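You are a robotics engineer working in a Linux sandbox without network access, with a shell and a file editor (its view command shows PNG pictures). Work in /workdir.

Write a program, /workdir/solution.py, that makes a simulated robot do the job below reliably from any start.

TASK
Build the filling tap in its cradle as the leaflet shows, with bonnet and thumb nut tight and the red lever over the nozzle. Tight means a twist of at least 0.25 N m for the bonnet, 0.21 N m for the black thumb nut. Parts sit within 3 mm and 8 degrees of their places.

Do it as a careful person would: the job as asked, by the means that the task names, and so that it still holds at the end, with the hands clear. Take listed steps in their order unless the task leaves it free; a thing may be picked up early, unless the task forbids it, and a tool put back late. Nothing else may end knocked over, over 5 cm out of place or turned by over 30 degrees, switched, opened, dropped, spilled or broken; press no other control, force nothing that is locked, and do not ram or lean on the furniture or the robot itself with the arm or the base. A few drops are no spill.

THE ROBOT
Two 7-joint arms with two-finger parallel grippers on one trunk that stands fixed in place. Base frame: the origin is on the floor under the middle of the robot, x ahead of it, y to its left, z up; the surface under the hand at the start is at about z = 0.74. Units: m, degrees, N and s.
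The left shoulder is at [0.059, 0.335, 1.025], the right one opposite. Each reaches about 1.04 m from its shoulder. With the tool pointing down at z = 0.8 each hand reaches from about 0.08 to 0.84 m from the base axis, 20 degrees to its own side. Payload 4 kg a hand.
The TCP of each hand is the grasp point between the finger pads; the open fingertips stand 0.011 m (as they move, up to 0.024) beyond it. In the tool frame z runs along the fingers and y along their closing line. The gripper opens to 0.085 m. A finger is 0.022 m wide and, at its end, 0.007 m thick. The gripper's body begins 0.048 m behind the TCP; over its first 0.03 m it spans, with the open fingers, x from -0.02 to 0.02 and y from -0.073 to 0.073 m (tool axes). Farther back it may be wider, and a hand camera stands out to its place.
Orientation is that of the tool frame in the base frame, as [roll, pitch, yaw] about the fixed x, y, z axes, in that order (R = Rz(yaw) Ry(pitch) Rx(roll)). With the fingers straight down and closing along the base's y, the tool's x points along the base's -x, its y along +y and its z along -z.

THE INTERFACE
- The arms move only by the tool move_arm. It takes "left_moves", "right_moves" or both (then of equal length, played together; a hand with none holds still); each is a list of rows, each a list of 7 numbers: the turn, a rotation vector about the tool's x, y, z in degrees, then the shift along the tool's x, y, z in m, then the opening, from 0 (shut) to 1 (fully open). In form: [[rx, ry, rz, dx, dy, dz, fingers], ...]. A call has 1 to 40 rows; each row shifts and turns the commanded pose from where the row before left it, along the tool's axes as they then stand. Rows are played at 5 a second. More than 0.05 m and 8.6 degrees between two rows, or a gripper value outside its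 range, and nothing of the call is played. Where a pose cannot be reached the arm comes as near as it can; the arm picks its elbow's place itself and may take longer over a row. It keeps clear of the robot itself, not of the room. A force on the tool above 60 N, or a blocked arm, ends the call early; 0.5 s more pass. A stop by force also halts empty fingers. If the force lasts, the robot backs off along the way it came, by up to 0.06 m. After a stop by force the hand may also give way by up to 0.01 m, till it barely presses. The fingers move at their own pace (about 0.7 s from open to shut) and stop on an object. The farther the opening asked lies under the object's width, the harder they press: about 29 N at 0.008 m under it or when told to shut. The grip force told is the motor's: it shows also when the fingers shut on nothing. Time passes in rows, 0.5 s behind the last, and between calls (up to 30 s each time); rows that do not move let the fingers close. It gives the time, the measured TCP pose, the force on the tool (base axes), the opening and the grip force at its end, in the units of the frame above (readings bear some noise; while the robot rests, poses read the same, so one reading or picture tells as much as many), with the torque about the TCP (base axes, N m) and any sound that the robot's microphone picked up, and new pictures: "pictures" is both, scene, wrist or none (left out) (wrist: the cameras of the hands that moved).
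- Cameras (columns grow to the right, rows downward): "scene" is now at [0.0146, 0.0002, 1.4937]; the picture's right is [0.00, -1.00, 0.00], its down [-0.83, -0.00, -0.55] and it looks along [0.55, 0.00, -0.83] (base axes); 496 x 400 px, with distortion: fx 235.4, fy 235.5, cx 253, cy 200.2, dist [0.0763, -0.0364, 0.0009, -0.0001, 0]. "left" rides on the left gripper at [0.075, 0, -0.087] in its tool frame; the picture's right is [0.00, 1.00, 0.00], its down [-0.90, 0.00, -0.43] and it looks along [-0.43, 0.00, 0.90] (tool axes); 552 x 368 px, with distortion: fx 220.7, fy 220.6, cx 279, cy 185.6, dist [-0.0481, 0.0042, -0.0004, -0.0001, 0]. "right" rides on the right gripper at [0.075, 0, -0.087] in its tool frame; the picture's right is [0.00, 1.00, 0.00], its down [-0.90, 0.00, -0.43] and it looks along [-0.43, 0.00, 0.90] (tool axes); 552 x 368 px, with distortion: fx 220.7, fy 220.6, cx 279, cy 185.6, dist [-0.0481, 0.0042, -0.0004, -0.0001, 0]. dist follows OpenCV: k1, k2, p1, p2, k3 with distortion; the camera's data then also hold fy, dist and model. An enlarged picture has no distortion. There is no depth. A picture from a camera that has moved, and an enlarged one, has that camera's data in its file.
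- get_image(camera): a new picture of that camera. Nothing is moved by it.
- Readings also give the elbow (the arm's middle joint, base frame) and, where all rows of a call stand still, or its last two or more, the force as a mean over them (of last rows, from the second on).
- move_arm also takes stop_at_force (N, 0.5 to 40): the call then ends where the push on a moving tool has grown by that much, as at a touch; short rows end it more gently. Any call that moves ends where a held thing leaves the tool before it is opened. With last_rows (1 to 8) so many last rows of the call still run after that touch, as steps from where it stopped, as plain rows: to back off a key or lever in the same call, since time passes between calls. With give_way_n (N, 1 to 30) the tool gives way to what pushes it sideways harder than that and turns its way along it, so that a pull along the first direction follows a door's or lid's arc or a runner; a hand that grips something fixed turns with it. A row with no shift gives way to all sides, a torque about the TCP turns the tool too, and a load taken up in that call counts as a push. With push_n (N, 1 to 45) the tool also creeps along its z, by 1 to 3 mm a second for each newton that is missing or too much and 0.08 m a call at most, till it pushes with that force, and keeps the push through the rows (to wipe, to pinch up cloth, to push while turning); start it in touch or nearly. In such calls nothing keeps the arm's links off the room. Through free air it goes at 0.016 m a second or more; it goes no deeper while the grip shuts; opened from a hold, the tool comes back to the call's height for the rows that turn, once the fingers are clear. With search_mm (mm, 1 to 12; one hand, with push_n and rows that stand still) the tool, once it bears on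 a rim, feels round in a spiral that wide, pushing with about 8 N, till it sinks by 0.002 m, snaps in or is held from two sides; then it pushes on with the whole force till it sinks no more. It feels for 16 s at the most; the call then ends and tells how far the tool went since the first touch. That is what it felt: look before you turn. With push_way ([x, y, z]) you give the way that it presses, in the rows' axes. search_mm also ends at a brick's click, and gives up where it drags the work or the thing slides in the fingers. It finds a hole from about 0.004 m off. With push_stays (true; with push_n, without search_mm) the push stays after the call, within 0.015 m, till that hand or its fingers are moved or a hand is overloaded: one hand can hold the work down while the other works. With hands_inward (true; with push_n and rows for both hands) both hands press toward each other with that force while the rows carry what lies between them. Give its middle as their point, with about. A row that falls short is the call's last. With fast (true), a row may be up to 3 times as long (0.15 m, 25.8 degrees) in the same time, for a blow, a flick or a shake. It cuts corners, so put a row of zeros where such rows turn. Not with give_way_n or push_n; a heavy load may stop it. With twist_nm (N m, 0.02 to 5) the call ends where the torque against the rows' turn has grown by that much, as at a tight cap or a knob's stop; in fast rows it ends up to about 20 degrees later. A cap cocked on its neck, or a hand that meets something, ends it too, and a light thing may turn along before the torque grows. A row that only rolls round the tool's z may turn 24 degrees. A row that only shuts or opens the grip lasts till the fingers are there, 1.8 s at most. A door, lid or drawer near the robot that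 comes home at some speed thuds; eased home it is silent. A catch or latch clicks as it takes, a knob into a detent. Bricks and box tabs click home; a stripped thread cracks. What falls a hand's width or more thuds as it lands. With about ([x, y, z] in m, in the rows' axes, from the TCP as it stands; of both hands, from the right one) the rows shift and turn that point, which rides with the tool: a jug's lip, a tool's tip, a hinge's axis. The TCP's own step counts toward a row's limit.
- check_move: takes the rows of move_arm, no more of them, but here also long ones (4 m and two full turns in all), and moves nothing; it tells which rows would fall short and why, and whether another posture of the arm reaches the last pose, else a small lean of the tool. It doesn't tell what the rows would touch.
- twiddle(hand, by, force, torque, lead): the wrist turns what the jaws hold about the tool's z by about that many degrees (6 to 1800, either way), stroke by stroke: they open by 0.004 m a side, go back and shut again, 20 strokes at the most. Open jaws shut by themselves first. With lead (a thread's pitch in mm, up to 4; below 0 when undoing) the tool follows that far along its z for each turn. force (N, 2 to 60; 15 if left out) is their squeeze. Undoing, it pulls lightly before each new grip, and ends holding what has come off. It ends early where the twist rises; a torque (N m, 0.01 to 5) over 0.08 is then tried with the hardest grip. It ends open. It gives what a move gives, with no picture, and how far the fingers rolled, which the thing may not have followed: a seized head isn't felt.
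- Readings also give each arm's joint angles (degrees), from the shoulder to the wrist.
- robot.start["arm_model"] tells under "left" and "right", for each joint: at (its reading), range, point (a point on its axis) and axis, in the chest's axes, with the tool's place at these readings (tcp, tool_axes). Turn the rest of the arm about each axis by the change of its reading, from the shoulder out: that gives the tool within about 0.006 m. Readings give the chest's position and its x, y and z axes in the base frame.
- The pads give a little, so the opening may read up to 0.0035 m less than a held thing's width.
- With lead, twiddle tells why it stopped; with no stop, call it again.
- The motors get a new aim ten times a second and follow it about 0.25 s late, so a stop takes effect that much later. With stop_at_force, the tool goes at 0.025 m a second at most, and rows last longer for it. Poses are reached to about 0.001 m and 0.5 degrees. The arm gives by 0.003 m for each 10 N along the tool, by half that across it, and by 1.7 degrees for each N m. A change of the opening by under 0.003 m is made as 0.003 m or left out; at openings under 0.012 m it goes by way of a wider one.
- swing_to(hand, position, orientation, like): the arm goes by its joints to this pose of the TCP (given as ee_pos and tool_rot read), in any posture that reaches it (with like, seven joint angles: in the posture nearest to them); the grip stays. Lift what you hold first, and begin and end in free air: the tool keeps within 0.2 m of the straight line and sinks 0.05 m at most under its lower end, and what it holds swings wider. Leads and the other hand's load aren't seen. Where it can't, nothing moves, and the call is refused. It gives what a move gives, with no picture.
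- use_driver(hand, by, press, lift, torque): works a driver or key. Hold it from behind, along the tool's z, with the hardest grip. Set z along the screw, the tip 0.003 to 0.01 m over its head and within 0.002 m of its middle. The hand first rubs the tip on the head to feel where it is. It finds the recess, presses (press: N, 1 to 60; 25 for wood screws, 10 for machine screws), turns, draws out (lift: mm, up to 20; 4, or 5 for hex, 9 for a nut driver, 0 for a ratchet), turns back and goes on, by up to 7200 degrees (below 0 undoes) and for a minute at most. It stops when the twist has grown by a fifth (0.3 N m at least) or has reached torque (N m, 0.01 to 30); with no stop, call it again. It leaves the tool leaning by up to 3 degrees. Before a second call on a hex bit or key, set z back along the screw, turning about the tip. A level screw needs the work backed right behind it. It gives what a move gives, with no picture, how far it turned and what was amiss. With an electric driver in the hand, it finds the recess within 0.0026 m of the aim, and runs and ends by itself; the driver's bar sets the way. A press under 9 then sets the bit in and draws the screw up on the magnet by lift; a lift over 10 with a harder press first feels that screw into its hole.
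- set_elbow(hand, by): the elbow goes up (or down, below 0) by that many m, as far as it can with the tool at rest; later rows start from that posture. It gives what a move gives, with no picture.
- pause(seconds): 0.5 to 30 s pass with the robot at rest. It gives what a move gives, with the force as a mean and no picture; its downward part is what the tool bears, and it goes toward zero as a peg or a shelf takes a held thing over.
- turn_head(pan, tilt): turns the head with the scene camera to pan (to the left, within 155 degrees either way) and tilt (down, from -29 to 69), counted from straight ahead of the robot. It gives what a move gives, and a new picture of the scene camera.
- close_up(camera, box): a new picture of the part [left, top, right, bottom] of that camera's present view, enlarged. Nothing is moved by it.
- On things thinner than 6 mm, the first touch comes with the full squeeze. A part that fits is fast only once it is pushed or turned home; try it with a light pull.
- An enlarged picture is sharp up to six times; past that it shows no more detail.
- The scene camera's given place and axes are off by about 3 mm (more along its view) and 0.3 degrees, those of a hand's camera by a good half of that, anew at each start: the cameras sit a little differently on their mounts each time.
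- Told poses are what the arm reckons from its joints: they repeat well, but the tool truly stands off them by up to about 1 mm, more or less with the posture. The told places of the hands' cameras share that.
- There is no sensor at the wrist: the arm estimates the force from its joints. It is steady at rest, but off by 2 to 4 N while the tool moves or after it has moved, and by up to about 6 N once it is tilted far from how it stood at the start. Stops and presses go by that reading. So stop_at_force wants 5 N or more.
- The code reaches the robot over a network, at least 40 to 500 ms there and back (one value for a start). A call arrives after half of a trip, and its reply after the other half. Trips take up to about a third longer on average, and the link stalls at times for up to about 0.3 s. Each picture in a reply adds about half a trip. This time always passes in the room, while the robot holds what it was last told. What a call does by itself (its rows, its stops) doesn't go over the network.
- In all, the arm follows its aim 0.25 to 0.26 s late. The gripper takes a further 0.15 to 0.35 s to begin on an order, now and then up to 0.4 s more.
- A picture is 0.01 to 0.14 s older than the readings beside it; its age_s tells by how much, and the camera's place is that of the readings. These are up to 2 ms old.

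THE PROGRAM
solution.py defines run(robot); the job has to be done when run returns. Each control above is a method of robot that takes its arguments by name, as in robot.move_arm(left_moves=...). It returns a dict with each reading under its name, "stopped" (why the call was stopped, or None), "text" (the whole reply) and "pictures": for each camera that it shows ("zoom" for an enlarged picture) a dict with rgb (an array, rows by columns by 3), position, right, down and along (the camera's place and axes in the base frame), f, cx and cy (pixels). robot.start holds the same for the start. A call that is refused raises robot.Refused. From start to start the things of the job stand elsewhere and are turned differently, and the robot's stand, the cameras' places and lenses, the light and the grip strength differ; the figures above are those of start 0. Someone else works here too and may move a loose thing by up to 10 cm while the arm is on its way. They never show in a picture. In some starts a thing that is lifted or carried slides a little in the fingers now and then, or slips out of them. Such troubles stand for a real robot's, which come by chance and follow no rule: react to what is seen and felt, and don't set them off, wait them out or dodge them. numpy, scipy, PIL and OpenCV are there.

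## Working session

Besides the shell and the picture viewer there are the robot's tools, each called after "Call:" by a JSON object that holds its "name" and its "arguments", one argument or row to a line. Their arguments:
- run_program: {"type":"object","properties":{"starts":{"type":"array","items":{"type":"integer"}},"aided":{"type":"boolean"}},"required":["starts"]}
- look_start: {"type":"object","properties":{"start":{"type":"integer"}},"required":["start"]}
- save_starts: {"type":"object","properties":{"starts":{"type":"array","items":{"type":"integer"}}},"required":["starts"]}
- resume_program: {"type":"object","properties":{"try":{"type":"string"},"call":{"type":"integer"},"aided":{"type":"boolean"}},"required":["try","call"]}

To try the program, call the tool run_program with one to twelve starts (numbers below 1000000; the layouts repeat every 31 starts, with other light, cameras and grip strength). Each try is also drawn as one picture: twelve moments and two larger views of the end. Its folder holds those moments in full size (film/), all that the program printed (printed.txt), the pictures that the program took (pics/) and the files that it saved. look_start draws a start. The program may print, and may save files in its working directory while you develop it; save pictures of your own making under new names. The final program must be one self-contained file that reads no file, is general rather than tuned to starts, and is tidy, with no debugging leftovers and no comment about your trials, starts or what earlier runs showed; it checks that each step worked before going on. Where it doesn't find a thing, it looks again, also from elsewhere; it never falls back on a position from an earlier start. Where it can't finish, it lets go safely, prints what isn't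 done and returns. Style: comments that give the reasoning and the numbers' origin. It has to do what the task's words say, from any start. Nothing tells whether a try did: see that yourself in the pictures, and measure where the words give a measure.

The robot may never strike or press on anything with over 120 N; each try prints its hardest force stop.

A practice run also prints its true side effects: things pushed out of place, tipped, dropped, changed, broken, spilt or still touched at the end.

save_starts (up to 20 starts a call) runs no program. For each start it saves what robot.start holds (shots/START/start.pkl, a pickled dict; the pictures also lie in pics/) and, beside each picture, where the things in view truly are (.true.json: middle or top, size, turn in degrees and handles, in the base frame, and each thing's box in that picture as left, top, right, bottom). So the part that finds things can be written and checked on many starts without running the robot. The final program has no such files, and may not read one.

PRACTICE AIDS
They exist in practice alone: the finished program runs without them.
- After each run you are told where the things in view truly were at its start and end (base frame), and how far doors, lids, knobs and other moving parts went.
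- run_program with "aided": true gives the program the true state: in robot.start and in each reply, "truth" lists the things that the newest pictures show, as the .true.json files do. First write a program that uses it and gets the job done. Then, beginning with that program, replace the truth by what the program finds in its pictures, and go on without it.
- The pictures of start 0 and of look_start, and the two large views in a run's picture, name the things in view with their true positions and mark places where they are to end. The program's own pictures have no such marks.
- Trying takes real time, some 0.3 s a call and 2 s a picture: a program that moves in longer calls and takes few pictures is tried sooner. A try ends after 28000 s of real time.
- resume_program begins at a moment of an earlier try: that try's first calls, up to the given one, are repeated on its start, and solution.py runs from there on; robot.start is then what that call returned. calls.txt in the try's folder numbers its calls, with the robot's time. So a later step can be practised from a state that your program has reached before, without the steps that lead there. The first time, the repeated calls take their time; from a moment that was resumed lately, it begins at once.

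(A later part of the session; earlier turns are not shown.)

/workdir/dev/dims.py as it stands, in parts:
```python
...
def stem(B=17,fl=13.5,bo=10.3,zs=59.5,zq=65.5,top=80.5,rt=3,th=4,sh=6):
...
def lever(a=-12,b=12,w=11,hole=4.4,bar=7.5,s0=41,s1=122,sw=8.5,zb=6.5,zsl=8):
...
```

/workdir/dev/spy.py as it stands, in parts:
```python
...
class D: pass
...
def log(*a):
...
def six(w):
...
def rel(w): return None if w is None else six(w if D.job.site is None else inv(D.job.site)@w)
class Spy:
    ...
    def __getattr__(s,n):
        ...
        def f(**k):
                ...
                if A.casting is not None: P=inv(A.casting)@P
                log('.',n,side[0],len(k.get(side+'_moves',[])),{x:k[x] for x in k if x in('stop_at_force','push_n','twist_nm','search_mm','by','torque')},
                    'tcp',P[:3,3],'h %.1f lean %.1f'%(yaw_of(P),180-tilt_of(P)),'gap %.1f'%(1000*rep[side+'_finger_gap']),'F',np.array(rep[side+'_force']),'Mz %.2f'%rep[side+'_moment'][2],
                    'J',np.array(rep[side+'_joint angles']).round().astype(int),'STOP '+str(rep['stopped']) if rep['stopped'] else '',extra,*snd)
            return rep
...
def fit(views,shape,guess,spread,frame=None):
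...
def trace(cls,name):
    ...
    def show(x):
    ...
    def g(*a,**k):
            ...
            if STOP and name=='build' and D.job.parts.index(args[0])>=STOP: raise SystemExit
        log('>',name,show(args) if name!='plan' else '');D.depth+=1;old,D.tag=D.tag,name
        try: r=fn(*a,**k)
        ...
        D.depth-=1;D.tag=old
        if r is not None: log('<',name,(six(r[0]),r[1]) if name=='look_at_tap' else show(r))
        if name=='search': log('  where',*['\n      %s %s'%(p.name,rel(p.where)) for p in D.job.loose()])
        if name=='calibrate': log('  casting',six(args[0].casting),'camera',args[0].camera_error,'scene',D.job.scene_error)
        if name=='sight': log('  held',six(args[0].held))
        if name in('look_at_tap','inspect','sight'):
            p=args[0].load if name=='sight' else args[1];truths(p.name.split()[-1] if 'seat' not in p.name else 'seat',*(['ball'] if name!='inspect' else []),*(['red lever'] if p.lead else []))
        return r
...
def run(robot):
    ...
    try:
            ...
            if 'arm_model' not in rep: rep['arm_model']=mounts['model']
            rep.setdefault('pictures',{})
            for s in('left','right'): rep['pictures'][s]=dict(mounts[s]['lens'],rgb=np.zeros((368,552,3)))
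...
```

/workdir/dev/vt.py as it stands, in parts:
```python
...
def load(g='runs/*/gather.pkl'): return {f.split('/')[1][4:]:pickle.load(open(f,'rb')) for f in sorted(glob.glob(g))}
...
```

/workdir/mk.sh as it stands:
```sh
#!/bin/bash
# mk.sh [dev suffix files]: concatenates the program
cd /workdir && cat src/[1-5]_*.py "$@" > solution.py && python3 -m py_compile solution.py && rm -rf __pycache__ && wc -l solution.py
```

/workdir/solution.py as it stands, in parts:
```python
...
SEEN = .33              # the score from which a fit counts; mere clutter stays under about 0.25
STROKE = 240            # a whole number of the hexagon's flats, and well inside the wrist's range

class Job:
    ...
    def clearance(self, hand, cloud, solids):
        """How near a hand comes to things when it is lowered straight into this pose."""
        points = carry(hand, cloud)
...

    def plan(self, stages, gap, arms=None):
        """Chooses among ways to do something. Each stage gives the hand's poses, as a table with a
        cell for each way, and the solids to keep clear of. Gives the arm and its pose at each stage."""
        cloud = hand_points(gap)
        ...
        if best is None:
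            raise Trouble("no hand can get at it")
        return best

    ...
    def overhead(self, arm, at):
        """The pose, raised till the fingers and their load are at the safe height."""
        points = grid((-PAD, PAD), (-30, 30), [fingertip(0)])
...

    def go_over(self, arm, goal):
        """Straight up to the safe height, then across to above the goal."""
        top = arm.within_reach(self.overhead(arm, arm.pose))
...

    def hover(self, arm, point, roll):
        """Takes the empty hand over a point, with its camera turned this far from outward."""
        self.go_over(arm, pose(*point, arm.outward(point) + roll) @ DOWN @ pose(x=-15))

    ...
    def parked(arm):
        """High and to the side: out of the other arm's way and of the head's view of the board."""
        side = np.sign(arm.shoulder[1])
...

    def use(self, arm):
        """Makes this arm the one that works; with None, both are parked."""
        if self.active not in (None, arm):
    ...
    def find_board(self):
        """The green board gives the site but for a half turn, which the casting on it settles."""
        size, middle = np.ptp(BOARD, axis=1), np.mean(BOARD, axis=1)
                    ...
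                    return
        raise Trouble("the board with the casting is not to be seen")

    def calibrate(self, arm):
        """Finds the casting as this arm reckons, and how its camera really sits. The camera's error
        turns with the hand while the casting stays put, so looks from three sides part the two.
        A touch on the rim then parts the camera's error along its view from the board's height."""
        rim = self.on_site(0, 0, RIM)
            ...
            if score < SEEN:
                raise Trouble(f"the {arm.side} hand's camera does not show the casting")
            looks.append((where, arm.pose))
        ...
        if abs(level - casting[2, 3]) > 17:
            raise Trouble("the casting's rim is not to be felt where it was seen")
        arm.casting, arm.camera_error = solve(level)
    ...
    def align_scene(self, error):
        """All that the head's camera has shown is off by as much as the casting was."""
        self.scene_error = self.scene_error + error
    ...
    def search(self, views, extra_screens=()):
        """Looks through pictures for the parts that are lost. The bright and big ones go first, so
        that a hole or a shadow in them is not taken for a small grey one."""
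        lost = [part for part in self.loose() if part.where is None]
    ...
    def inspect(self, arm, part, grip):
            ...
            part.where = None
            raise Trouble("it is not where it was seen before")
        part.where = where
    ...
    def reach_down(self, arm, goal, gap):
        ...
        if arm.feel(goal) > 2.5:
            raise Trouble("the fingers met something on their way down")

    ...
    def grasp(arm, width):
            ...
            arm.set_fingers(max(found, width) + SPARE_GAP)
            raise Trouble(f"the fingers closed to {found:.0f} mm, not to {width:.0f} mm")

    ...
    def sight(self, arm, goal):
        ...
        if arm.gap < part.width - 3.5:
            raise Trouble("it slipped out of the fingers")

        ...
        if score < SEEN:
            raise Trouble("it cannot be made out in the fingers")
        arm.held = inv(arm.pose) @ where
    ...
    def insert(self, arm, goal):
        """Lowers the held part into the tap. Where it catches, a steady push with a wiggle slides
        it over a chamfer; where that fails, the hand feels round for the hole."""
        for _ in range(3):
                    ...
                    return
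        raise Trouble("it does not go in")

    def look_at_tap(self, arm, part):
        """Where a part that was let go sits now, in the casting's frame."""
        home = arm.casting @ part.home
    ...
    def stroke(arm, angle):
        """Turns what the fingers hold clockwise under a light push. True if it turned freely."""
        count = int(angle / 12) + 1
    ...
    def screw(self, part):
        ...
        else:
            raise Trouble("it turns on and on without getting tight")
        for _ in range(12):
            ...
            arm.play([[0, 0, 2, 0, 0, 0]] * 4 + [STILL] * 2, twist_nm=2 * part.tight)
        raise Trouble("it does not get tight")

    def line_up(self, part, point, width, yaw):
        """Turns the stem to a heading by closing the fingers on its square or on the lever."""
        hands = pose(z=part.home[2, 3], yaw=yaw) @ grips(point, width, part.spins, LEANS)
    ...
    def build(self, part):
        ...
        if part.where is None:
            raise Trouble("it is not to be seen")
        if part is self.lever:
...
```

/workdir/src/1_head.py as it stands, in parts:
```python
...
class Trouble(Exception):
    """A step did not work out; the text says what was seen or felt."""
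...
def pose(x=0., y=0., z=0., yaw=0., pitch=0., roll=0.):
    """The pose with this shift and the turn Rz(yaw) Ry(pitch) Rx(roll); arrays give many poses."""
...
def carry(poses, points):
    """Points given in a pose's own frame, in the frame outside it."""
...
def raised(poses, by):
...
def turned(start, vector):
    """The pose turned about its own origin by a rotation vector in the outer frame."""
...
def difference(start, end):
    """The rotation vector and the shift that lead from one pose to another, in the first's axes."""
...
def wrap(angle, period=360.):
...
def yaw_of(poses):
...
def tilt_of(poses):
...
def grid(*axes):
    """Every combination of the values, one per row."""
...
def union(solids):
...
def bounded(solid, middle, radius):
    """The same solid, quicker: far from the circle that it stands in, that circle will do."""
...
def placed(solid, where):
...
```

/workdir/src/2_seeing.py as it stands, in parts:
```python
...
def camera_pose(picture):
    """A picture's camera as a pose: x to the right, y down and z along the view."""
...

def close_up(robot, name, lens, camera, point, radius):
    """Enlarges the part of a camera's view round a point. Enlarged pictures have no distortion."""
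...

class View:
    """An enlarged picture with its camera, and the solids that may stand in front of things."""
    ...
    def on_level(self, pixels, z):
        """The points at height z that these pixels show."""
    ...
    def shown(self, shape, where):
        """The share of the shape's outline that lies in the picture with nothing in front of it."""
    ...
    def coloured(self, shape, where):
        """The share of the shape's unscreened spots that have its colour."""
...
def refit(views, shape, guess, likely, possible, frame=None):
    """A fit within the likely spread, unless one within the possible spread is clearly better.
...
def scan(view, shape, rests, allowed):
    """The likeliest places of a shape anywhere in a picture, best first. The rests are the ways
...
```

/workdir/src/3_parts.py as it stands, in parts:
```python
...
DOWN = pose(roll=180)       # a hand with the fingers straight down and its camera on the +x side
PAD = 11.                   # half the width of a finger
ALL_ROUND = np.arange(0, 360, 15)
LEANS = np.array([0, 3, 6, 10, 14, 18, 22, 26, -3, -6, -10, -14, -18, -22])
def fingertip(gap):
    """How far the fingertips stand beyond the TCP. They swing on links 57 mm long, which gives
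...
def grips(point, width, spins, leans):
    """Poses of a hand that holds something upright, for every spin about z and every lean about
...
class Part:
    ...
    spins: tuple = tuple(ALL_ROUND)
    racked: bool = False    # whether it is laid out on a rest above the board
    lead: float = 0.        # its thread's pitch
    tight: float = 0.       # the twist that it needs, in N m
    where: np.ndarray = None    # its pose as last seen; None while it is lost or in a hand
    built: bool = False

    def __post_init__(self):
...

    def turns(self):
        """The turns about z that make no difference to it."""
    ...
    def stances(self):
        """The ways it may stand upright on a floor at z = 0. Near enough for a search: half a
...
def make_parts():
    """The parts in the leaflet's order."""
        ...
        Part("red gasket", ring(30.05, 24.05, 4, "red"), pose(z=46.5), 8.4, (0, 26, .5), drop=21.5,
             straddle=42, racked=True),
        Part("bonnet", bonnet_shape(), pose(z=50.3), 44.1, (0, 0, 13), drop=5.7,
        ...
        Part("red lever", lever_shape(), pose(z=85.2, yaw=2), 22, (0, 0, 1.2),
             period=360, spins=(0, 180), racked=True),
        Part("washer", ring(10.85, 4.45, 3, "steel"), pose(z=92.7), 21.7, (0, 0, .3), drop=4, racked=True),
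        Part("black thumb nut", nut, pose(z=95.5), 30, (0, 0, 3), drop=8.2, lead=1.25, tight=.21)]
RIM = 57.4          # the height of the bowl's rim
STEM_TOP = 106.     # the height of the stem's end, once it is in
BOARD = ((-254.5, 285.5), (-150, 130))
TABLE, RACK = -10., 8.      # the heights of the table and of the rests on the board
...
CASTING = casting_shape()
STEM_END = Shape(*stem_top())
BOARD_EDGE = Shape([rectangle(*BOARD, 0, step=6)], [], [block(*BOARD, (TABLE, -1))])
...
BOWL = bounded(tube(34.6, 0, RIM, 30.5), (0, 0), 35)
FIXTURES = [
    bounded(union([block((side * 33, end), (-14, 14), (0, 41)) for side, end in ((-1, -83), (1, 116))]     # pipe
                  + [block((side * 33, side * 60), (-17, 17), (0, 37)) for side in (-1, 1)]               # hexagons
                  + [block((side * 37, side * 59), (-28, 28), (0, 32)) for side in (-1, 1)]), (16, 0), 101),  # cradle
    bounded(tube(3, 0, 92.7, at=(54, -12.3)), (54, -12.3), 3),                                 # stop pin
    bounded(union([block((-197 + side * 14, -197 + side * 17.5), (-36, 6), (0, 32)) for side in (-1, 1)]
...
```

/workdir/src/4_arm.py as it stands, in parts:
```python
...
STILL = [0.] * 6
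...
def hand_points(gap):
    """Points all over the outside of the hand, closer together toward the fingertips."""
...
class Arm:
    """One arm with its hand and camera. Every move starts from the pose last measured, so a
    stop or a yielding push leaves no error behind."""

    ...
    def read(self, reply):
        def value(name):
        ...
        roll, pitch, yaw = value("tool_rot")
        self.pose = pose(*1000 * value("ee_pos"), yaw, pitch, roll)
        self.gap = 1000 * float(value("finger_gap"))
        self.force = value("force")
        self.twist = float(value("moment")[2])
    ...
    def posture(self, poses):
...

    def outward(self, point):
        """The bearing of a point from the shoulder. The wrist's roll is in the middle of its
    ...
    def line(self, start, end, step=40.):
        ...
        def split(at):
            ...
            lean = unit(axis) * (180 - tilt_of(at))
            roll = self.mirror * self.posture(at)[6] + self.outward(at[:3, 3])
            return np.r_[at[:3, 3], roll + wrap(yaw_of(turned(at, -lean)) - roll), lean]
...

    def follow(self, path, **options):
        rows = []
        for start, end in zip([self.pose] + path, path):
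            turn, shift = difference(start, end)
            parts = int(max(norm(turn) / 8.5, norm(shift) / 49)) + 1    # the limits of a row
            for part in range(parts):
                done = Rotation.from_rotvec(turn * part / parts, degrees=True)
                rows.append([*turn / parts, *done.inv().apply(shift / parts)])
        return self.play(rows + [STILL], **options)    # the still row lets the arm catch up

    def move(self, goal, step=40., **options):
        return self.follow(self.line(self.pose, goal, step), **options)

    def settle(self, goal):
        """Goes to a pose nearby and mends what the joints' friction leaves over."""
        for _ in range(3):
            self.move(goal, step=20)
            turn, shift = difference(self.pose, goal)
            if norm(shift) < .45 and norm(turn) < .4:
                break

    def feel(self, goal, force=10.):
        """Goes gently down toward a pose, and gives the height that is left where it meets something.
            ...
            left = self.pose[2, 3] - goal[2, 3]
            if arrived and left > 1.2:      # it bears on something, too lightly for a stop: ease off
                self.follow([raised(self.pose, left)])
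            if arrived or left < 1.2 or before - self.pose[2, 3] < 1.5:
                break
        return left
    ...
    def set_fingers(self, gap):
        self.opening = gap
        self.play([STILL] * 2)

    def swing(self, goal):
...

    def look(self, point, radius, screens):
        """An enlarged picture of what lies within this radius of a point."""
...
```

View /tmp/m.png

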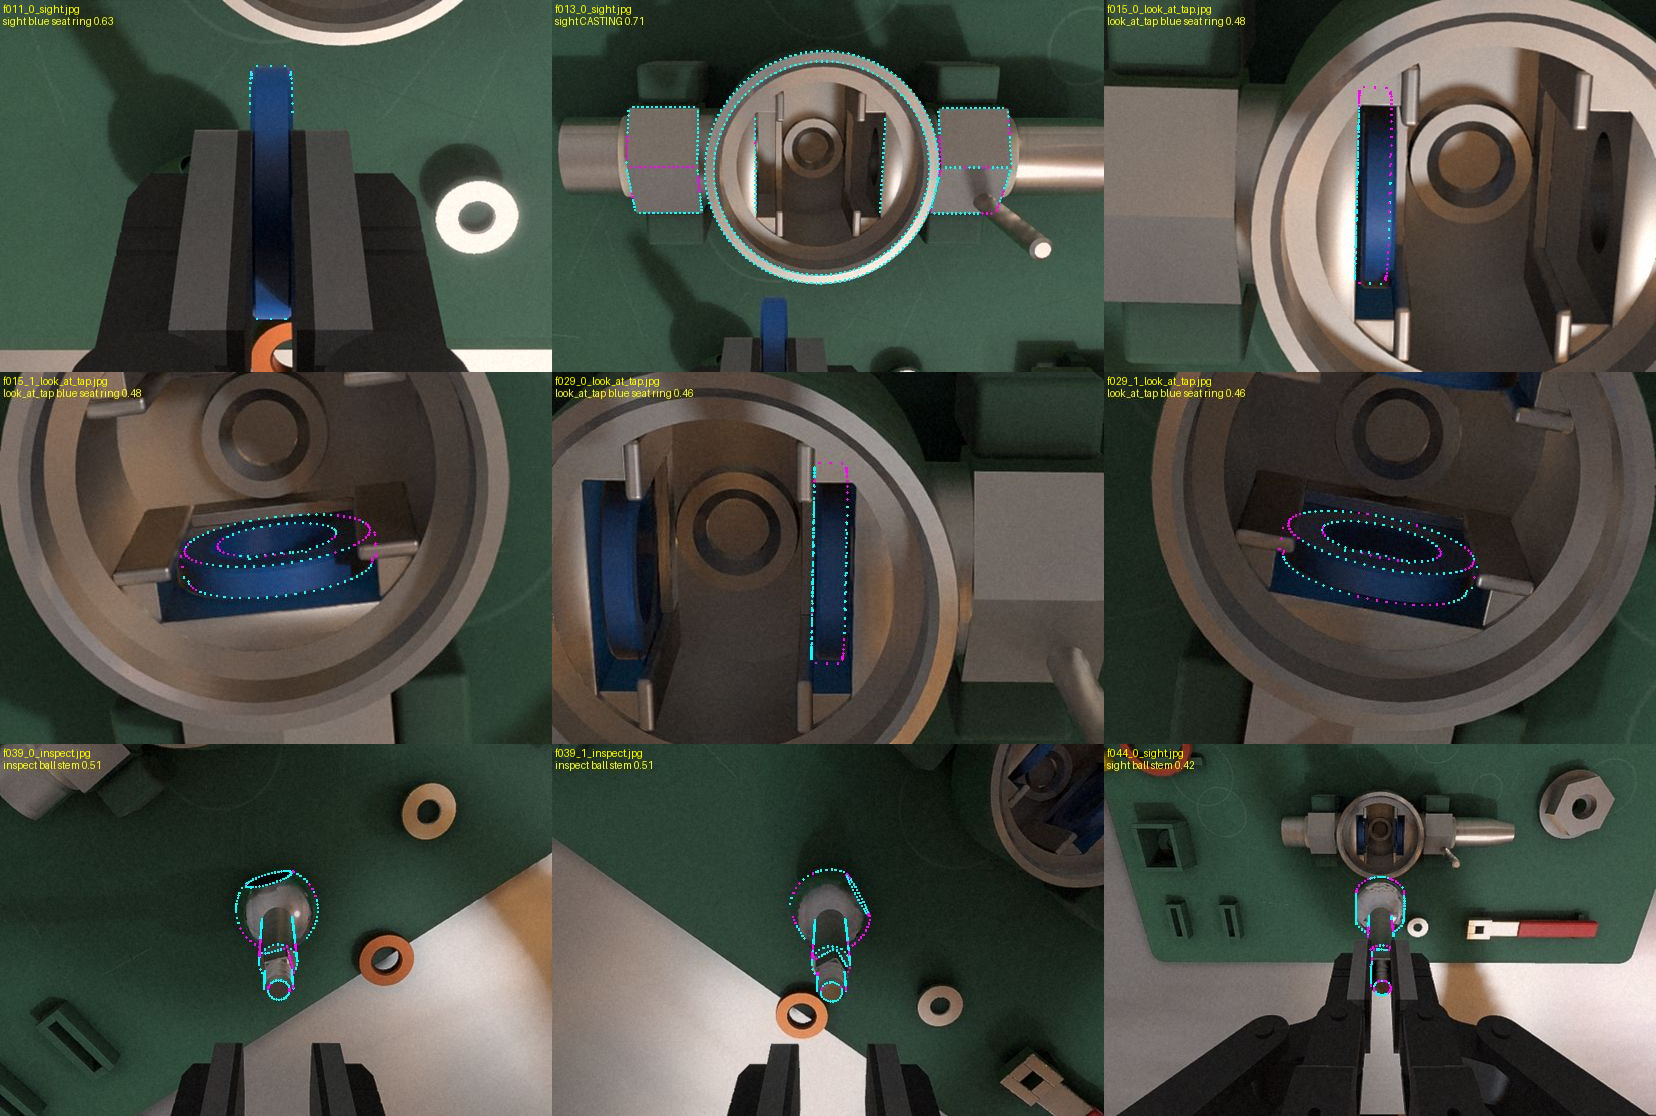

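```bash
cd /workdir && cat > dev/sub.py <<'E'
def sub(f,a,b):
    f='/workdir/'+f;s=open(f).read(); assert s.count(a)==1,(f,a,s.count(a)); open(f,'w').write(s.replace(a,b))
def between(f,a,b,new):
    f='/workdir/'+f;s=open(f).read(); assert s.count(a)==1,(f,a,s.count(a)); i=s.index(a); j=s.index(b,i+1) if b else len(s); open(f,'w').write(s[:i]+new+s[j:])
E
python3 - <<'E'
exec(open('/workdir/dev/sub.py').read())
between('src/2_seeing.py','def close_up(','class View','''def close_up(robot, name, lens, camera, points, margin):
    """Enlarges the part of a camera's view that holds these points, and a margin in mm round them.
    Enlarged pictures have no distortion."""
    local = carry(inv(camera), np.reshape(points, (-1, 3)))
    pixels = lens["f"] * local[:, :2] / local[:, 2:] + [lens["cx"], lens["cy"]]
    size = np.array(lens["rgb"].shape[1::-1])
    needed = np.ptp(pixels, axis=0) + 2 * margin * lens["f"] / local[:, 2].mean()
    half = size / 2 * np.clip((needed / size).max(), 1 / 6, 1)      # sharp up to 6 times
    middle = np.clip((pixels.min(0) + pixels.max(0)) / 2, half, size - half)
    box = np.rint(np.r_[middle - half, middle + half]).astype(int).tolist()
    return robot.close_up(camera=name, box=box)["pictures"]["zoom"]


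''')
sub('src/3_parts.py','''    racked: bool = False    # whether it is laid out on a rest above the board
''','''    rack: tuple = (np.inf, np.inf)      # where the board has a raised rest for it
''')
sub('src/3_parts.py','straddle=42, racked=True','straddle=42, rack=(-189.5, 75)')
sub('src/3_parts.py','spins=(0, 180), racked=True','spins=(0, 180), rack=(102.5, -100)')
sub('src/3_parts.py','drop=4, racked=True','drop=4, rack=(40.5, -100)')
sub('src/3_parts.py','''    built: bool = False
''','''    last: np.ndarray = None     # the point where it was last known to be
    built: bool = False
''')
sub('src/3_parts.py','''    def turns(self):''','''    def points(self, where):
        return carry(where, self.shape.points)

    def lose(self):
        self.last, self.where = self.where[:3, 3], None

    def turns(self):''')
sub('src/4_arm.py','''    """One arm with its hand and camera. Every move starts from the pose last measured, so a
    stop or a yielding push leaves no error behind."""''','''    """One arm with its hand and camera."""''')
sub('src/4_arm.py','''        self.pose = pose(*1000 * value("ee_pos"), yaw, pitch, roll)
''','''        self.pose = pose(*1000 * value("ee_pos"), yaw, pitch, roll)
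        self.aim = self.pose        # the pose that the next rows will start from
''')
between('src/4_arm.py','    def follow(self','    def feel(','''    def follow(self, path, **options):
        """Goes through these poses. The hand comes to rest some 0.5 mm off its aim, another way
        each time, so only a third of that is made good in the next move; more would hunt."""
        rows = []
        for start, end in zip([self.aim] + path, path):
            turn, shift = difference(start, end)
            parts = int(max(norm(turn) / 8.5, norm(shift) / 49)) + 1    # the limits of a row
            for part in range(parts):
                done = Rotation.from_rotvec(turn * part / parts, degrees=True)
                rows.append([*turn / parts, *done.inv().apply(shift / parts)])
        arrived = self.play(rows + [STILL], **options)    # the still row lets the arm catch up
        turn, shift = difference(path[-1], self.pose)
        if arrived and norm(shift) < 1.6 and norm(turn) < 1:
            self.aim = path[-1] @ turned(pose(*shift / 3), turn / 3)
        return arrived

    def move(self, goal, step=40., **options):
        return self.follow(self.line(self.aim, goal, step), **options)

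''')
sub('src/4_arm.py','''            if arrived and left > 1.2:      # it bears on something, too lightly for a stop: ease off
                self.follow([raised(self.pose, left)])
            if arrived or left < 1.2 or before - self.pose[2, 3] < 1.5:
''','''            if arrived and left > 1.6:      # it bears on something, too lightly for a stop: ease off
                self.aim = goal
                self.follow([raised(goal, left)])
            if arrived or left < 1.2 or before - self.pose[2, 3] < 1.5:
''')
sub('src/4_arm.py','''        self.play([STILL] * 2)
''','''        self.follow([self.aim])
''')
between('src/4_arm.py','    def look(self',None,'''    def look(self, points, margin, solids=()):
        """An enlarged picture of these points; the solids may stand in the way."""
        picture = close_up(self.robot, self.side, self.lens, self.pose @ self.mount, points, margin)
        return View(picture, self.pose[:3, :3] @ self.camera_error, self.screens(self.pose) + list(solids))
''')
sub('src/4_arm.py','''    def outward(self''','''    def roll(self, at):
        """How far the hand's camera is turned from outward, as the wrist's last joint has it."""
        return self.mirror * self.posture(at)[6]

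    def outward(self''')
sub('src/4_arm.py','roll = self.mirror * self.posture(at)[6] + self.outward(at[:3, 3])','roll = self.roll(at) + self.outward(at[:3, 3])')
E
cat > src/5_job.py <<'E'


# ---------------------------------------------------------------------------- the job

TABLE_GUESS = 740.      # as told; each hand feels for the true height
SAFE = 120.             # whatever travels stays this far above the board: over the stem and the nut
SPARE_GAP = 8.          # the fingers come down 4 mm clear of a part on each side
SEEN = .33              # the score from which a fit counts; mere clutter stays under about 0.25
STROKE = 240            # a whole number of the hexagon's flats, and well inside the wrist's range


def best(found):
    """Of pairs of pose and score, the one with the highest score."""
    return max(found, key=lambda entry: entry[1])


class Job:
    def __init__(self, robot):
        self.robot = robot
        self.arms = [Arm(robot, side) for side in ("left", "right")]
        self.active = None      # the arm that is out over the board; the other one is parked
        self.parts = make_parts()
        self.stem, self.lever = self.parts[2], self.parts[7]
        self.site = None
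        self.lens = None        # the scene camera's data, as the head stands
        self.scene_error = np.zeros(3)

    # The room as it is known

    def on_site(self, x, y, z=0.):
        return (self.site @ [x, y, z, 1])[:3]

    def loose(self):
        return [part for part in self.parts if not part.built and all(part is not arm.load for arm in self.arms)]

    @staticmethod
    def bodies(parts, but=None):
        return [bounded(placed(part.shape.solid, part.where), part.where[:2, 3], part.shape.radius)
                for part in parts if part.where is not None and part is not but]

    def round_tap(self, but=None):
        """The solids that stand round the tap, which a hand at work on it has to miss."""
        return [placed(solid, self.site) for solid in FIXTURES] + self.bodies(self.loose(), but)

    def solids(self, but=None):
        return [placed(solid, self.site) for solid in FIXTURES + [BOWL]] + self.bodies(self.parts, but)

    def floor(self, points, part):
        """The height in the site's frame of what a part would rest on at these points."""
        flat = carry(inv(self.site), points)[:, :2]
        low, high = np.transpose(BOARD)
        on_board = ((low - 5 < flat) & (flat < high + 5)).all(1)      # it may overhang, and be seen 5 mm off
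        return np.where(norm(flat - part.rack, axis=1) < 15, RACK, np.where(on_board, 0., TABLE))

    def clearance(self, hand, cloud, solids):
        """How near a hand comes to things when it is lowered straight into this pose."""
        points = carry(hand, cloud)
        points = np.vstack([points + [0, 0, rise] for rise in range(0, 100, 12)])
        low = points[:, 2] < self.site[2, 3] + SAFE
        low[:len(cloud)] = True
        return union(solids)(points[low]).min()

    def plan(self, stages, gap, arms=None):
        """Chooses among ways to do something. Each stage gives the hand's poses, as a table with a
        cell for each way, and the solids to keep clear of. Gives the arm and its pose at each stage."""
        cloud = hand_points(gap)
        tables = np.broadcast_arrays(*[poses for poses, _ in stages])
        ways = []
        for arm in arms or self.arms:
            costs = sum(arm.strain(poses) for poses, _ in stages) + 4 * (arm is not self.active)
            ways += [(costs[cell], arm, cell) for cell in zip(*np.nonzero(np.isfinite(costs)))]
        known, least, choice = {}, np.inf, None
        for cost, arm, cell in sorted(ways, key=lambda way: way[0]):
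            for table, (_, solids) in zip(tables, stages):
                if solids and cost < least:
                    key = table[cell].tobytes()
                    if key not in known:
                        known[key] = self.clearance(table[cell], cloud, solids)
                    # Under 2 mm is within the errors of sight and arm; over 10 mm is ample.
                    cost += np.inf if known[key] < 2 else 1.5 * max(10 - known[key], 0)
            if cost < least:
                least, choice = cost, (arm, [table[cell] for table in tables])
        if choice is None:
            raise Trouble("no hand can get at it")
        return choice

    # Getting about

    def overhead(self, arm, at):
        """The pose, raised till the fingers and their load are at the safe height."""
        points = grid((-PAD, PAD), (-30, 30), [fingertip(0)])
        if arm.load:
            points = np.vstack([points, arm.load.points(arm.held)])
        return raised(at, max(self.site[2, 3] + SAFE - carry(at, points)[:, 2].min(), 0))

    def go_over(self, arm, goal):
        """Straight up to the safe height, then across to above the goal."""
        top = arm.within_reach(self.overhead(arm, arm.aim))
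        path = arm.line(arm.aim, top, step=15) + [top] if top[2, 3] > arm.aim[2, 3] + 2 else []
        if not arm.follow(path + arm.line(top, self.overhead(arm, goal))):
            raise Trouble(f"the {arm.side} arm {arm.stopped}")

    def hover(self, arm, point, roll):
        """Takes the empty hand over a point, with its camera turned this far from outward."""
        self.go_over(arm, pose(*point, arm.outward(point) + roll) @ DOWN @ pose(x=-15))

    @staticmethod
    def parked(arm):
        """High and to the side: out of the other arm's way and of the head's view of the board."""
        side = np.sign(arm.shoulder[1])
        return pose(340, side * 420, 1030, side * 15) @ DOWN

    def use(self, arm):
        """Makes this arm the one that works; with None, both are parked."""
        if self.active not in (None, arm):
            self.go_over(self.active, self.parked(self.active))
        self.active = arm
        if arm and arm.casting is None:
            self.calibrate(arm)

    def nearest(self, point):
        return min(self.arms, key=lambda arm: norm(point - arm.shoulder))

    # Finding things

    def scene(self, point, radius):
        picture = close_up(self.robot, "scene", self.lens, camera_pose(self.lens), point, radius)
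        return View(picture, self.scene_error)

    def find_board(self):
        """The green board gives the site but for a half turn, which the casting on it settles."""
        size, middle = np.ptp(BOARD, axis=1), np.mean(BOARD, axis=1)
        level = TABLE_GUESS - TABLE
        for pan, tilt in (0, 48), (25, 48), (-25, 48), (0, 30), (0, 65), (55, 48), (-55, 48):
            self.lens = self.robot.turn_head(pan=pan, tilt=tilt)["pictures"]["scene"]
            view = View(self.lens)
            mask = cv2.morphologyEx(view.mask("green").astype(np.uint8), cv2.MORPH_OPEN, np.ones((3, 3)))
            for outline in cv2.findContours(mask, cv2.RETR_EXTERNAL, cv2.CHAIN_APPROX_NONE)[0]:
                points = view.on_level(outline[:, 0], level)[:, :2].astype(np.float32)
                centre, sides, yaw = cv2.minAreaRect(points)
                if abs(np.sort(sides)[::-1] / size - 1).max() > .2:
                    continue
                whole, inner = self.scene([*centre, level], 250), self.scene([*centre, level], 100)
                rough = pose(*centre, level, yaw + 90 * (sides[0] < sides[1])) @ pose(*-middle)
                board, _ = fit([whole], BOARD_EDGE, rough, (20, 20, 0, 4, 0, 0))
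                casting, score = best(fit([inner], CASTING, site, (6, 6, 0, 0, 0, 0))
                                      for site in (board, board @ pose(*2 * middle, yaw=180)))
                if score > SEEN:
                    self.site = casting
                    return
        raise Trouble("the board with the casting is not to be seen")

    def calibrate(self, arm):
        """Finds the casting as this arm reckons, and how its camera really sits. The camera's error
        turns with the hand while the casting stays put, so looks from three sides part the two.
        A touch on the rim then parts the camera's error along its view from the board's height."""
        arm.opening, looks = 60., []
        for roll in 100, 0, -100:
            self.hover(arm, self.on_site(0, 0, RIM), roll)
            view = arm.look(carry(self.site, CASTING.points), 10, self.bodies(self.parts))
            where, score = fit([view], CASTING, self.site, (11, 11, 10, 2.5, 0, 0))
            if score < SEEN:
                raise Trouble(f"the {arm.side} hand's camera does not show the casting")
            looks.append((where, arm.pose))
        yaw = yaw_of(sum(where for where, _ in looks))

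        def solve(level):
            factors = np.vstack([np.c_[np.eye(3, 2), -hand[:3, :3]] for _, hand in looks])
            seen = np.concatenate([where[:3, 3] - [0, 0, level] for where, _ in looks])
            result = np.linalg.lstsq(factors, seen, rcond=None)[0]
            return pose(*result[:2], level, yaw), result[2:]

        casting, _ = solve(self.site[2, 3])
        # At a gap of 60 mm the pads come down on the rim at both sides.
        _, (touch,) = self.plan([(casting @ grips((0, 0, RIM), 60, ALL_ROUND, LEANS), self.round_tap())], 60, [arm])
        self.go_over(arm, touch)
        rise = arm.feel(raised(touch, -20)) - 20
        if abs(rise) > 17:
            raise Trouble("the casting's rim is not to be felt where it was seen")
        arm.casting, arm.camera_error = solve(casting[2, 3] + rise)
        if sum(other.casting is not None for other in self.arms) == 1:
            self.align_scene(arm.casting[:3, 3] - self.site[:3, 3])

    def align_scene(self, error):
        """All that the head's camera has shown is off by as much as the casting was."""
        self.scene_error = error
        self.site = pose(*error) @ self.site
        for part in self.parts:
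            if part.where is not None:
                part.where = pose(*error) @ part.where

    def sightings(self, view, part):
        """The places where a picture seems to show a part, with their scores."""
        others = union(self.bodies(self.parts) + [placed(solid, self.site) for solid in (BOWL, leaflet)])

        def allowed(points, rest):
            floor = rest[2, 3] - part.foot - self.site[2, 3]
            return (abs(self.floor(points, part) - floor) < 1) & (others(points + [0, 0, 2]) > 5)

        rests = np.vstack([self.site @ pose(z=floor) @ part.stances() for floor in (TABLE, 0, RACK)])
        tried = []
        for guess in scan(view, part.shape, rests, allowed):
            if len(tried) < 8 and sum(norm(guess[:3, 3] - other) < 8 for other in tried) < 3:
                tried.append(guess[:3, 3])
                where, score = fit([view], part.shape, guess, (3, 3, 0, 12 * bool(part.period), 0, 0))
                if view.shown(part.shape, where) > .5 and view.coloured(part.shape, where) > .4:
                    yield where, score
                    if score > .6:      # nothing else scores as high
                        return

    def search(self, views):
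        """Looks through pictures for the parts that are lost. The bright and big ones go first, so
        that a hole or a shadow in them is not taken for a small grey one."""
        own_screens = [view.screens for view in views]
        lost = [part for part in self.loose() if part.where is None]
        for part in sorted(lost, key=lambda part: (part.shape.colour in ("steel", "black"), -part.shape.radius)):
            found = [(None, SEEN + .05)]
            for view, screens in zip(views, own_screens):
                view.screens = screens + self.solids()
                found += self.sightings(view, part)
            part.where, _ = best(found)

    def look_round(self, point):
        arm = self.nearest(point)
        self.use(arm)
        self.hover(arm, np.r_[point[:2], self.site[2, 3] + 190], 0)
        self.search([arm.look(point, 130)])

    def survey(self, needed):
        """Finds lost parts: where they were last, then with the head's camera on the board and round
        it, then with a hand's camera all over, first behind the casting, where the head cannot see."""
        def lost():
            return [part for part in needed if part.where is None]

        for part in lost():
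            if part.last is not None:
                self.look_round(part.last)
        for places, radius in ([(-170, -10), (15, -10), (200, -10)], 150), \
                ([(-350, -60), (-120, -240), (160, -240), (380, -60)], 170):
            if lost():
                self.use(None)
                self.search([self.scene(self.on_site(*place), radius) for place in places])
        for place in (0, 80), (-170, 30), (190, 30), (0, -100), (-300, -80), (330, -80), (-130, -230), (160, -230):
            if lost():
                self.look_round(self.on_site(*place))

    def two_looks(self, arm, part, where, rolls):
        """Pictures of a part from two sides, which also tell its height."""
        points, views = part.points(where), []
        for roll in rolls:
            self.hover(arm, points.mean(0), np.clip(roll, -130, 130))
            views.append(arm.look(points, 14, self.solids(but=part)))
        return views

    def inspect(self, arm, part, take):
        """Takes a close look at a part, and makes sure of its neighbours too: someone may have moved
        things since they were seen."""
        roll = arm.roll(take)
        views = self.two_looks(arm, part, part.where, (roll - np.copysign(75, roll), roll))
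        # The polished ball looks much alike from all sides, so every heading gets a try.
        guesses = part.where @ pose(yaw=np.arange(0, 180, 22.5) if part is self.stem else [0])
        turn = 12 * bool(part.period)
        where, _ = best(fit(views, part.shape, guess, (8, 8, 0, turn, 0, 0)) for guess in guesses)
        where, score = refit(views, part.shape, where, (1, 1, 0, turn / 2, 0, 0), (4, 4, 10, turn / 2, 12, 12))
        part.where = where
        if score < SEEN:
            part.lose()
            raise Trouble("it is not where it was seen before")
        wide = arm.look(where[:3, 3], 120)
        for other in self.loose():
            if other is not part and other.where is not None:
                wide.screens = arm.screens(arm.pose) + self.solids(but=other)
                if wide.shown(other.shape, other.where) > .7:
                    other.where, score = fit([wide], other.shape, other.where, (7, 7, 0, 12 * bool(other.period), 0, 0))
                    if score < SEEN - .05:
                        other.lose()
        wide.screens = arm.screens(arm.pose)
        self.search([wide])

    # Taking and placing

    def entry(self, part):
        """The height of a part's origin when it hangs 4 mm over its way into the tap."""
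        return (STEM_TOP if self.stem.built else RIM) + part.foot + 4

    def plan_carry(self, part, goals):
        """The arm, its pose when it takes the part, and the one among the goals that suits."""
        takes = (part.where @ part.grips)[:, None]
        places = self.site @ goals[None] @ part.grips[:, None]
        rise = max(self.entry(part) - goals[0, 2, 3], 0)
        arm, (take, place, _, _) = self.plan([(takes, self.solids(but=part)), (places, self.round_tap(but=part)),
                                              (raised(takes, 25), []), (raised(places, rise), [])],
                                             part.width + SPARE_GAP)
        return arm, take, inv(self.site) @ place @ inv(take) @ part.where

    def fetch(self, part, goals):
        """Picks a part up to take it to one of the goals, which are in the site's frame."""
        arm, take, _ = self.plan_carry(part, goals)
        self.use(arm)
        arm.opening = part.width + SPARE_GAP
        self.inspect(arm, part, take)
        arm, take, goal = self.plan_carry(part, goals)
        self.use(arm)
        self.reach_down(arm, take, part.width + SPARE_GAP)
        self.grasp(arm, part.width)
        # The closing pads centre the part and square it up; along them it stays where it lay.
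        arm.load, arm.held = part, inv(take) @ part.where
        arm.held[[0, 2], 3] = (inv(arm.pose) @ part.where)[[0, 2], 3]
        part.lose()
        return arm, goal

    def reach_down(self, arm, goal, gap):
        arm.opening = gap
        self.go_over(arm, goal)
        if arm.feel(goal) > 2.5:
            raise Trouble("the fingers met something on their way down")

    @staticmethod
    def grasp(arm, width):
        arm.set_fingers(0)
        if not width - 3.5 < arm.gap < width + 2:      # the pads give by up to 3.5 mm
            found = arm.gap
            arm.set_fingers(max(found, width) + SPARE_GAP)
            raise Trouble(f"the fingers closed to {found:.0f} mm, not to {width:.0f} mm")

    @staticmethod
    def release(arm):
        """Opens by about 5 mm only, which leaves the gasket's inner finger clear of the stem."""
        arm.set_fingers(max(arm.load.width + 5, 13.5))
        arm.load = None

    @staticmethod
    def check_hold(arm):
        """Measures how the part sits in the fingers: it may have slid or swung between the pads."""
        part = arm.load
        if arm.gap < part.width - 3.5:
            raise Trouble("it slipped out of the fingers")
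        guess = arm.pose @ arm.held
        view = arm.look(part.points(guess), 10)
        view.screens = view.screens[:1]
        where, score = refit([view], part.shape, guess, (2.5, 1.2, 0, 0, 0, 0), (7, 1.5, 7, 2, 15, 2),
                             arm.pose @ pose(z=fingertip(part.width) - 4))
        if score < SEEN - .05:
            raise Trouble("it cannot be made out in the fingers")
        arm.held = inv(arm.pose) @ where

    def sight(self, arm, goal):
        """Measures the held part and its place from one pose of the hand, so that the errors of arm
        and camera cancel. Gives the hand's poses just over the way in and at the goal."""
        part = arm.load
        spot = arm.casting @ pose(z=STEM_TOP - 7 if self.stem.built else RIM)
        above = self.overhead(arm, arm.casting @ goal @ inv(arm.held))
        # The hand stands aside so that its load does not hide the spot from the camera.
        for aside in (-25, 0), (-45, 0), (-15, 32), (-60, 0):
            hand = arm.within_reach(pose(*pose(yaw=yaw_of(above))[:2, :2] @ aside) @ above)
            rays = View.rays(carry(spot, grid((-6, 6), (-6, 6), (-7, 7))), (hand @ arm.mount)[:3, 3])
            if union(arm.screens(hand))(rays).min() > 0:
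                break
        self.go_over(arm, hand)
        self.check_hold(arm)

        top = bottom = arm.casting
        if part.home[2, 3] < RIM:
            view = arm.look(carry(arm.casting, CASTING.points), 5, self.bodies(self.parts))
            where, score = fit([view], CASTING, arm.casting, (2, 2, 0, 1.5, 0, 0))
            top = bottom = where if score > SEEN else arm.casting
        if self.stem.built:
            upright = arm.casting @ self.stem.home
            view = arm.look(carry(upright, STEM_END.points), 10, self.bodies(self.parts, but=self.stem))
            where, score = fit([view], STEM_END, upright, (5, 5, 0, 10, 0, 0))
            if score > SEEN:
                top = pose(*where[:2, 3] - upright[:2, 3]) @ arm.casting
            if part.home[2, 3] > RIM:
                bottom = top
        return raised(top @ goal, self.entry(part) - goal[2, 3]) @ inv(arm.held), bottom @ goal @ inv(arm.held)

    def insert(self, arm, goal):
        """Lowers the held part into the tap. Where it catches, a steady push with a wiggle slides
        it over a chamfer; where that fails, the hand feels round for the hole."""
        for _ in range(3):
            above, down = self.sight(arm, goal)
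            self.go_over(arm, above)
            arm.feel(above)
            wiggle = [[*turn * arm.pose[2, :3], 0, 0, 0] for turn in (0, 0, 0, 2, 2, -2, -2, -2, -2, 2, 2, 0)]
            for rows, options in (None, {}), (wiggle, {}), (wiggle, {}), ([STILL] * 3, {"search_mm": 3}):
                if rows:
                    arm.push(rows, 10, **options)
                    down[:2, 3] = arm.pose[:2, 3]
                if arm.feel(down) < 1.5:
                    return
        raise Trouble("it does not go in")

    def look_at_tap(self, arm, part):
        """Where a part that was let go sits now, in the casting's frame."""
        home, roll = arm.casting @ part.home, arm.roll(arm.pose)
        views = self.two_looks(arm, part, home, (roll, roll - np.copysign(100, roll)))
        turn = 30 if part.period == 60 else min(part.period, 10)
        where, score = refit(views, part.shape, home, (1.5, 1.5, 2, turn, 2, 2), (4, 4, 12, turn, 12, 12))
        return inv(arm.casting) @ where, score

    def put_in(self, part):
        arm, goal = self.fetch(part, raised(part.home, part.drop) @ part.turns())
        self.insert(arm, goal)
        if part.lead and 180 - tilt_of(arm.pose) < 3.5:
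            self.stroke(arm, arm.roll(arm.pose) + 140)
        self.release(arm)
        part.built, part.where = True, arm.casting @ part.home
        sits, score = self.look_at_tap(arm, part)
        part.where = arm.casting @ sits

    # Screwing

    @staticmethod
    def stroke(arm, angle):
        """Turns what the fingers hold clockwise under a light push. True if it turned freely."""
        count = int(angle / 12) + 1
        return arm.push([[0, 0, angle / count, 0, 0, 0]] * count + [STILL], 6, twist_nm=.2)

    def screw(self, part):
        arm = self.nearest(self.site[:3, 3])
        self.use(arm)
        hands = pose(*part.where[:3, 3], yaw_of(part.where)) @ grips((0, 0, part.top - 9.5), part.width, part.spins, [0])
        rolls = wrap(yaw_of(hands) - arm.outward(part.where[:3, 3]))
        start = arm.within_reach(hands[abs(rolls - STROKE / 2 + 10).argmin()])
        self.reach_down(arm, start, part.width + 10)
        for _ in range(int((part.drop / part.lead + 3) * 360 / STROKE)):
            self.grasp(arm, part.width)
            if not self.stroke(arm, STROKE):
                break
            arm.set_fingers(part.width + 10)
            arm.play([[0, 0, -24, 0, 0, 0]] * (STROKE // 24))
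            start = raised(start, -part.lead * STROKE / 360)
            arm.move(start)
        else:
            raise Trouble("it turns on and on without getting tight")
        for _ in range(12):
            loaded = arm.twist
            arm.set_fingers(part.width + 5)
            if abs(loaded - arm.twist) > 1.5 * part.tight:
                self.look_at_tap(arm, part)
                return
            arm.set_fingers(0)
            arm.play([[0, 0, 2, 0, 0, 0]] * 4 + [STILL] * 2, twist_nm=2 * part.tight)
        raise Trouble("it does not get tight")

    def line_up(self, part, point, width, yaw):
        """Turns the stem to a heading by closing the fingers on its square or on the lever."""
        hands = pose(z=part.home[2, 3], yaw=yaw) @ grips(point, width, part.spins, LEANS)
        arm, (hand,) = self.plan([(self.site @ hands, self.round_tap())], width + 12)
        self.use(arm)
        self.reach_down(arm, arm.casting @ inv(self.site) @ hand, width + 12)
        self.grasp(arm, width)
        arm.set_fingers(width + 12)
        return arm

    def recover(self):
        arm = self.active
        if arm and arm.load:
            if arm.gap > arm.load.width - 3.5:
                raise SystemExit
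            arm.load = None

    def build(self, part):
        for _ in range(5):
            try:
                self.survey([part])
                if part.where is None:
                    raise Trouble("it is not to be seen")
                if part is self.lever:
                    self.line_up(self.stem, self.stem.hold, self.stem.width, 2)
                if not part.built:
                    self.put_in(part)
                if part.lead:
                    self.screw(part)
                return
            except Trouble as trouble:
                print(f"The {part.name}: {trouble}.")
                self.recover()
        raise Trouble(f"the {part.name} is not in")

    def work(self):
        for arm in self.arms:
            arm.swing(self.parked(arm))
        self.find_board()
        self.survey(self.parts)
        for part in self.parts:
            self.build(part)
        arm = self.line_up(self.lever, (80, 0, 1.5), 16.2, 1.8)
        self.look_at_tap(arm, self.lever)
        self.use(None)


def run(robot):
    Job(robot).work()
E
python3 - <<'E'
exec(open('/workdir/dev/sub.py').read())
sub('dev/spy.py',"if name in('look_at_tap','inspect','sight'):","if name in('look_at_tap','inspect','sight'):\n            D.last=D.last")
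sub('dev/spy.py',"if name=='search': log('  where',*['\\n      %s %s'%(p.name,rel(p.where)) for p in D.job.loose()])","if name=='search' and lost: log('  found',*['%s %s;'%(p.name,None if p.where is None else rel(p.where)[:4].round().astype(int)) for p in lost])")
sub('dev/spy.py',"        log('>',name,show(args) if name!='plan' else '')","        lost=[p for p in D.job.loose() if p.where is None]\n        if name not in('plan','search','survey'): log('>',name,show(args) if name!='insert' and name!='sight' else '')\n        D.depth+=0")
sub('dev/spy.py',"        D.depth+=0;D.depth+=1","        D.depth+=1")
sub('dev/spy.py',"            D.last=D.last\n","")
sub('dev/spy.py',"log('<',name,(six(r[0]),r[1]) if name=='look_at_tap' else show(r))","log('<',name,(six(r[0]),r[1]) if name=='look_at_tap' else show([r[0],r[1][:2]] if name=='plan' else r))")
sub('dev/spy.py',"'STOP '+str(rep['stopped']) if rep['stopped'] else '',extra,*snd)","'STOP '+str(rep['stopped'])[:110].replace('stopped in ','').replace('the force on the tool','F').replace('the commanded pose is now the measured one','') if rep['stopped'] else '',extra if not rep['stopped'] else '',*snd)")
E
./mk.sh dev/spy.py
```

```text
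1389 solution.py
```

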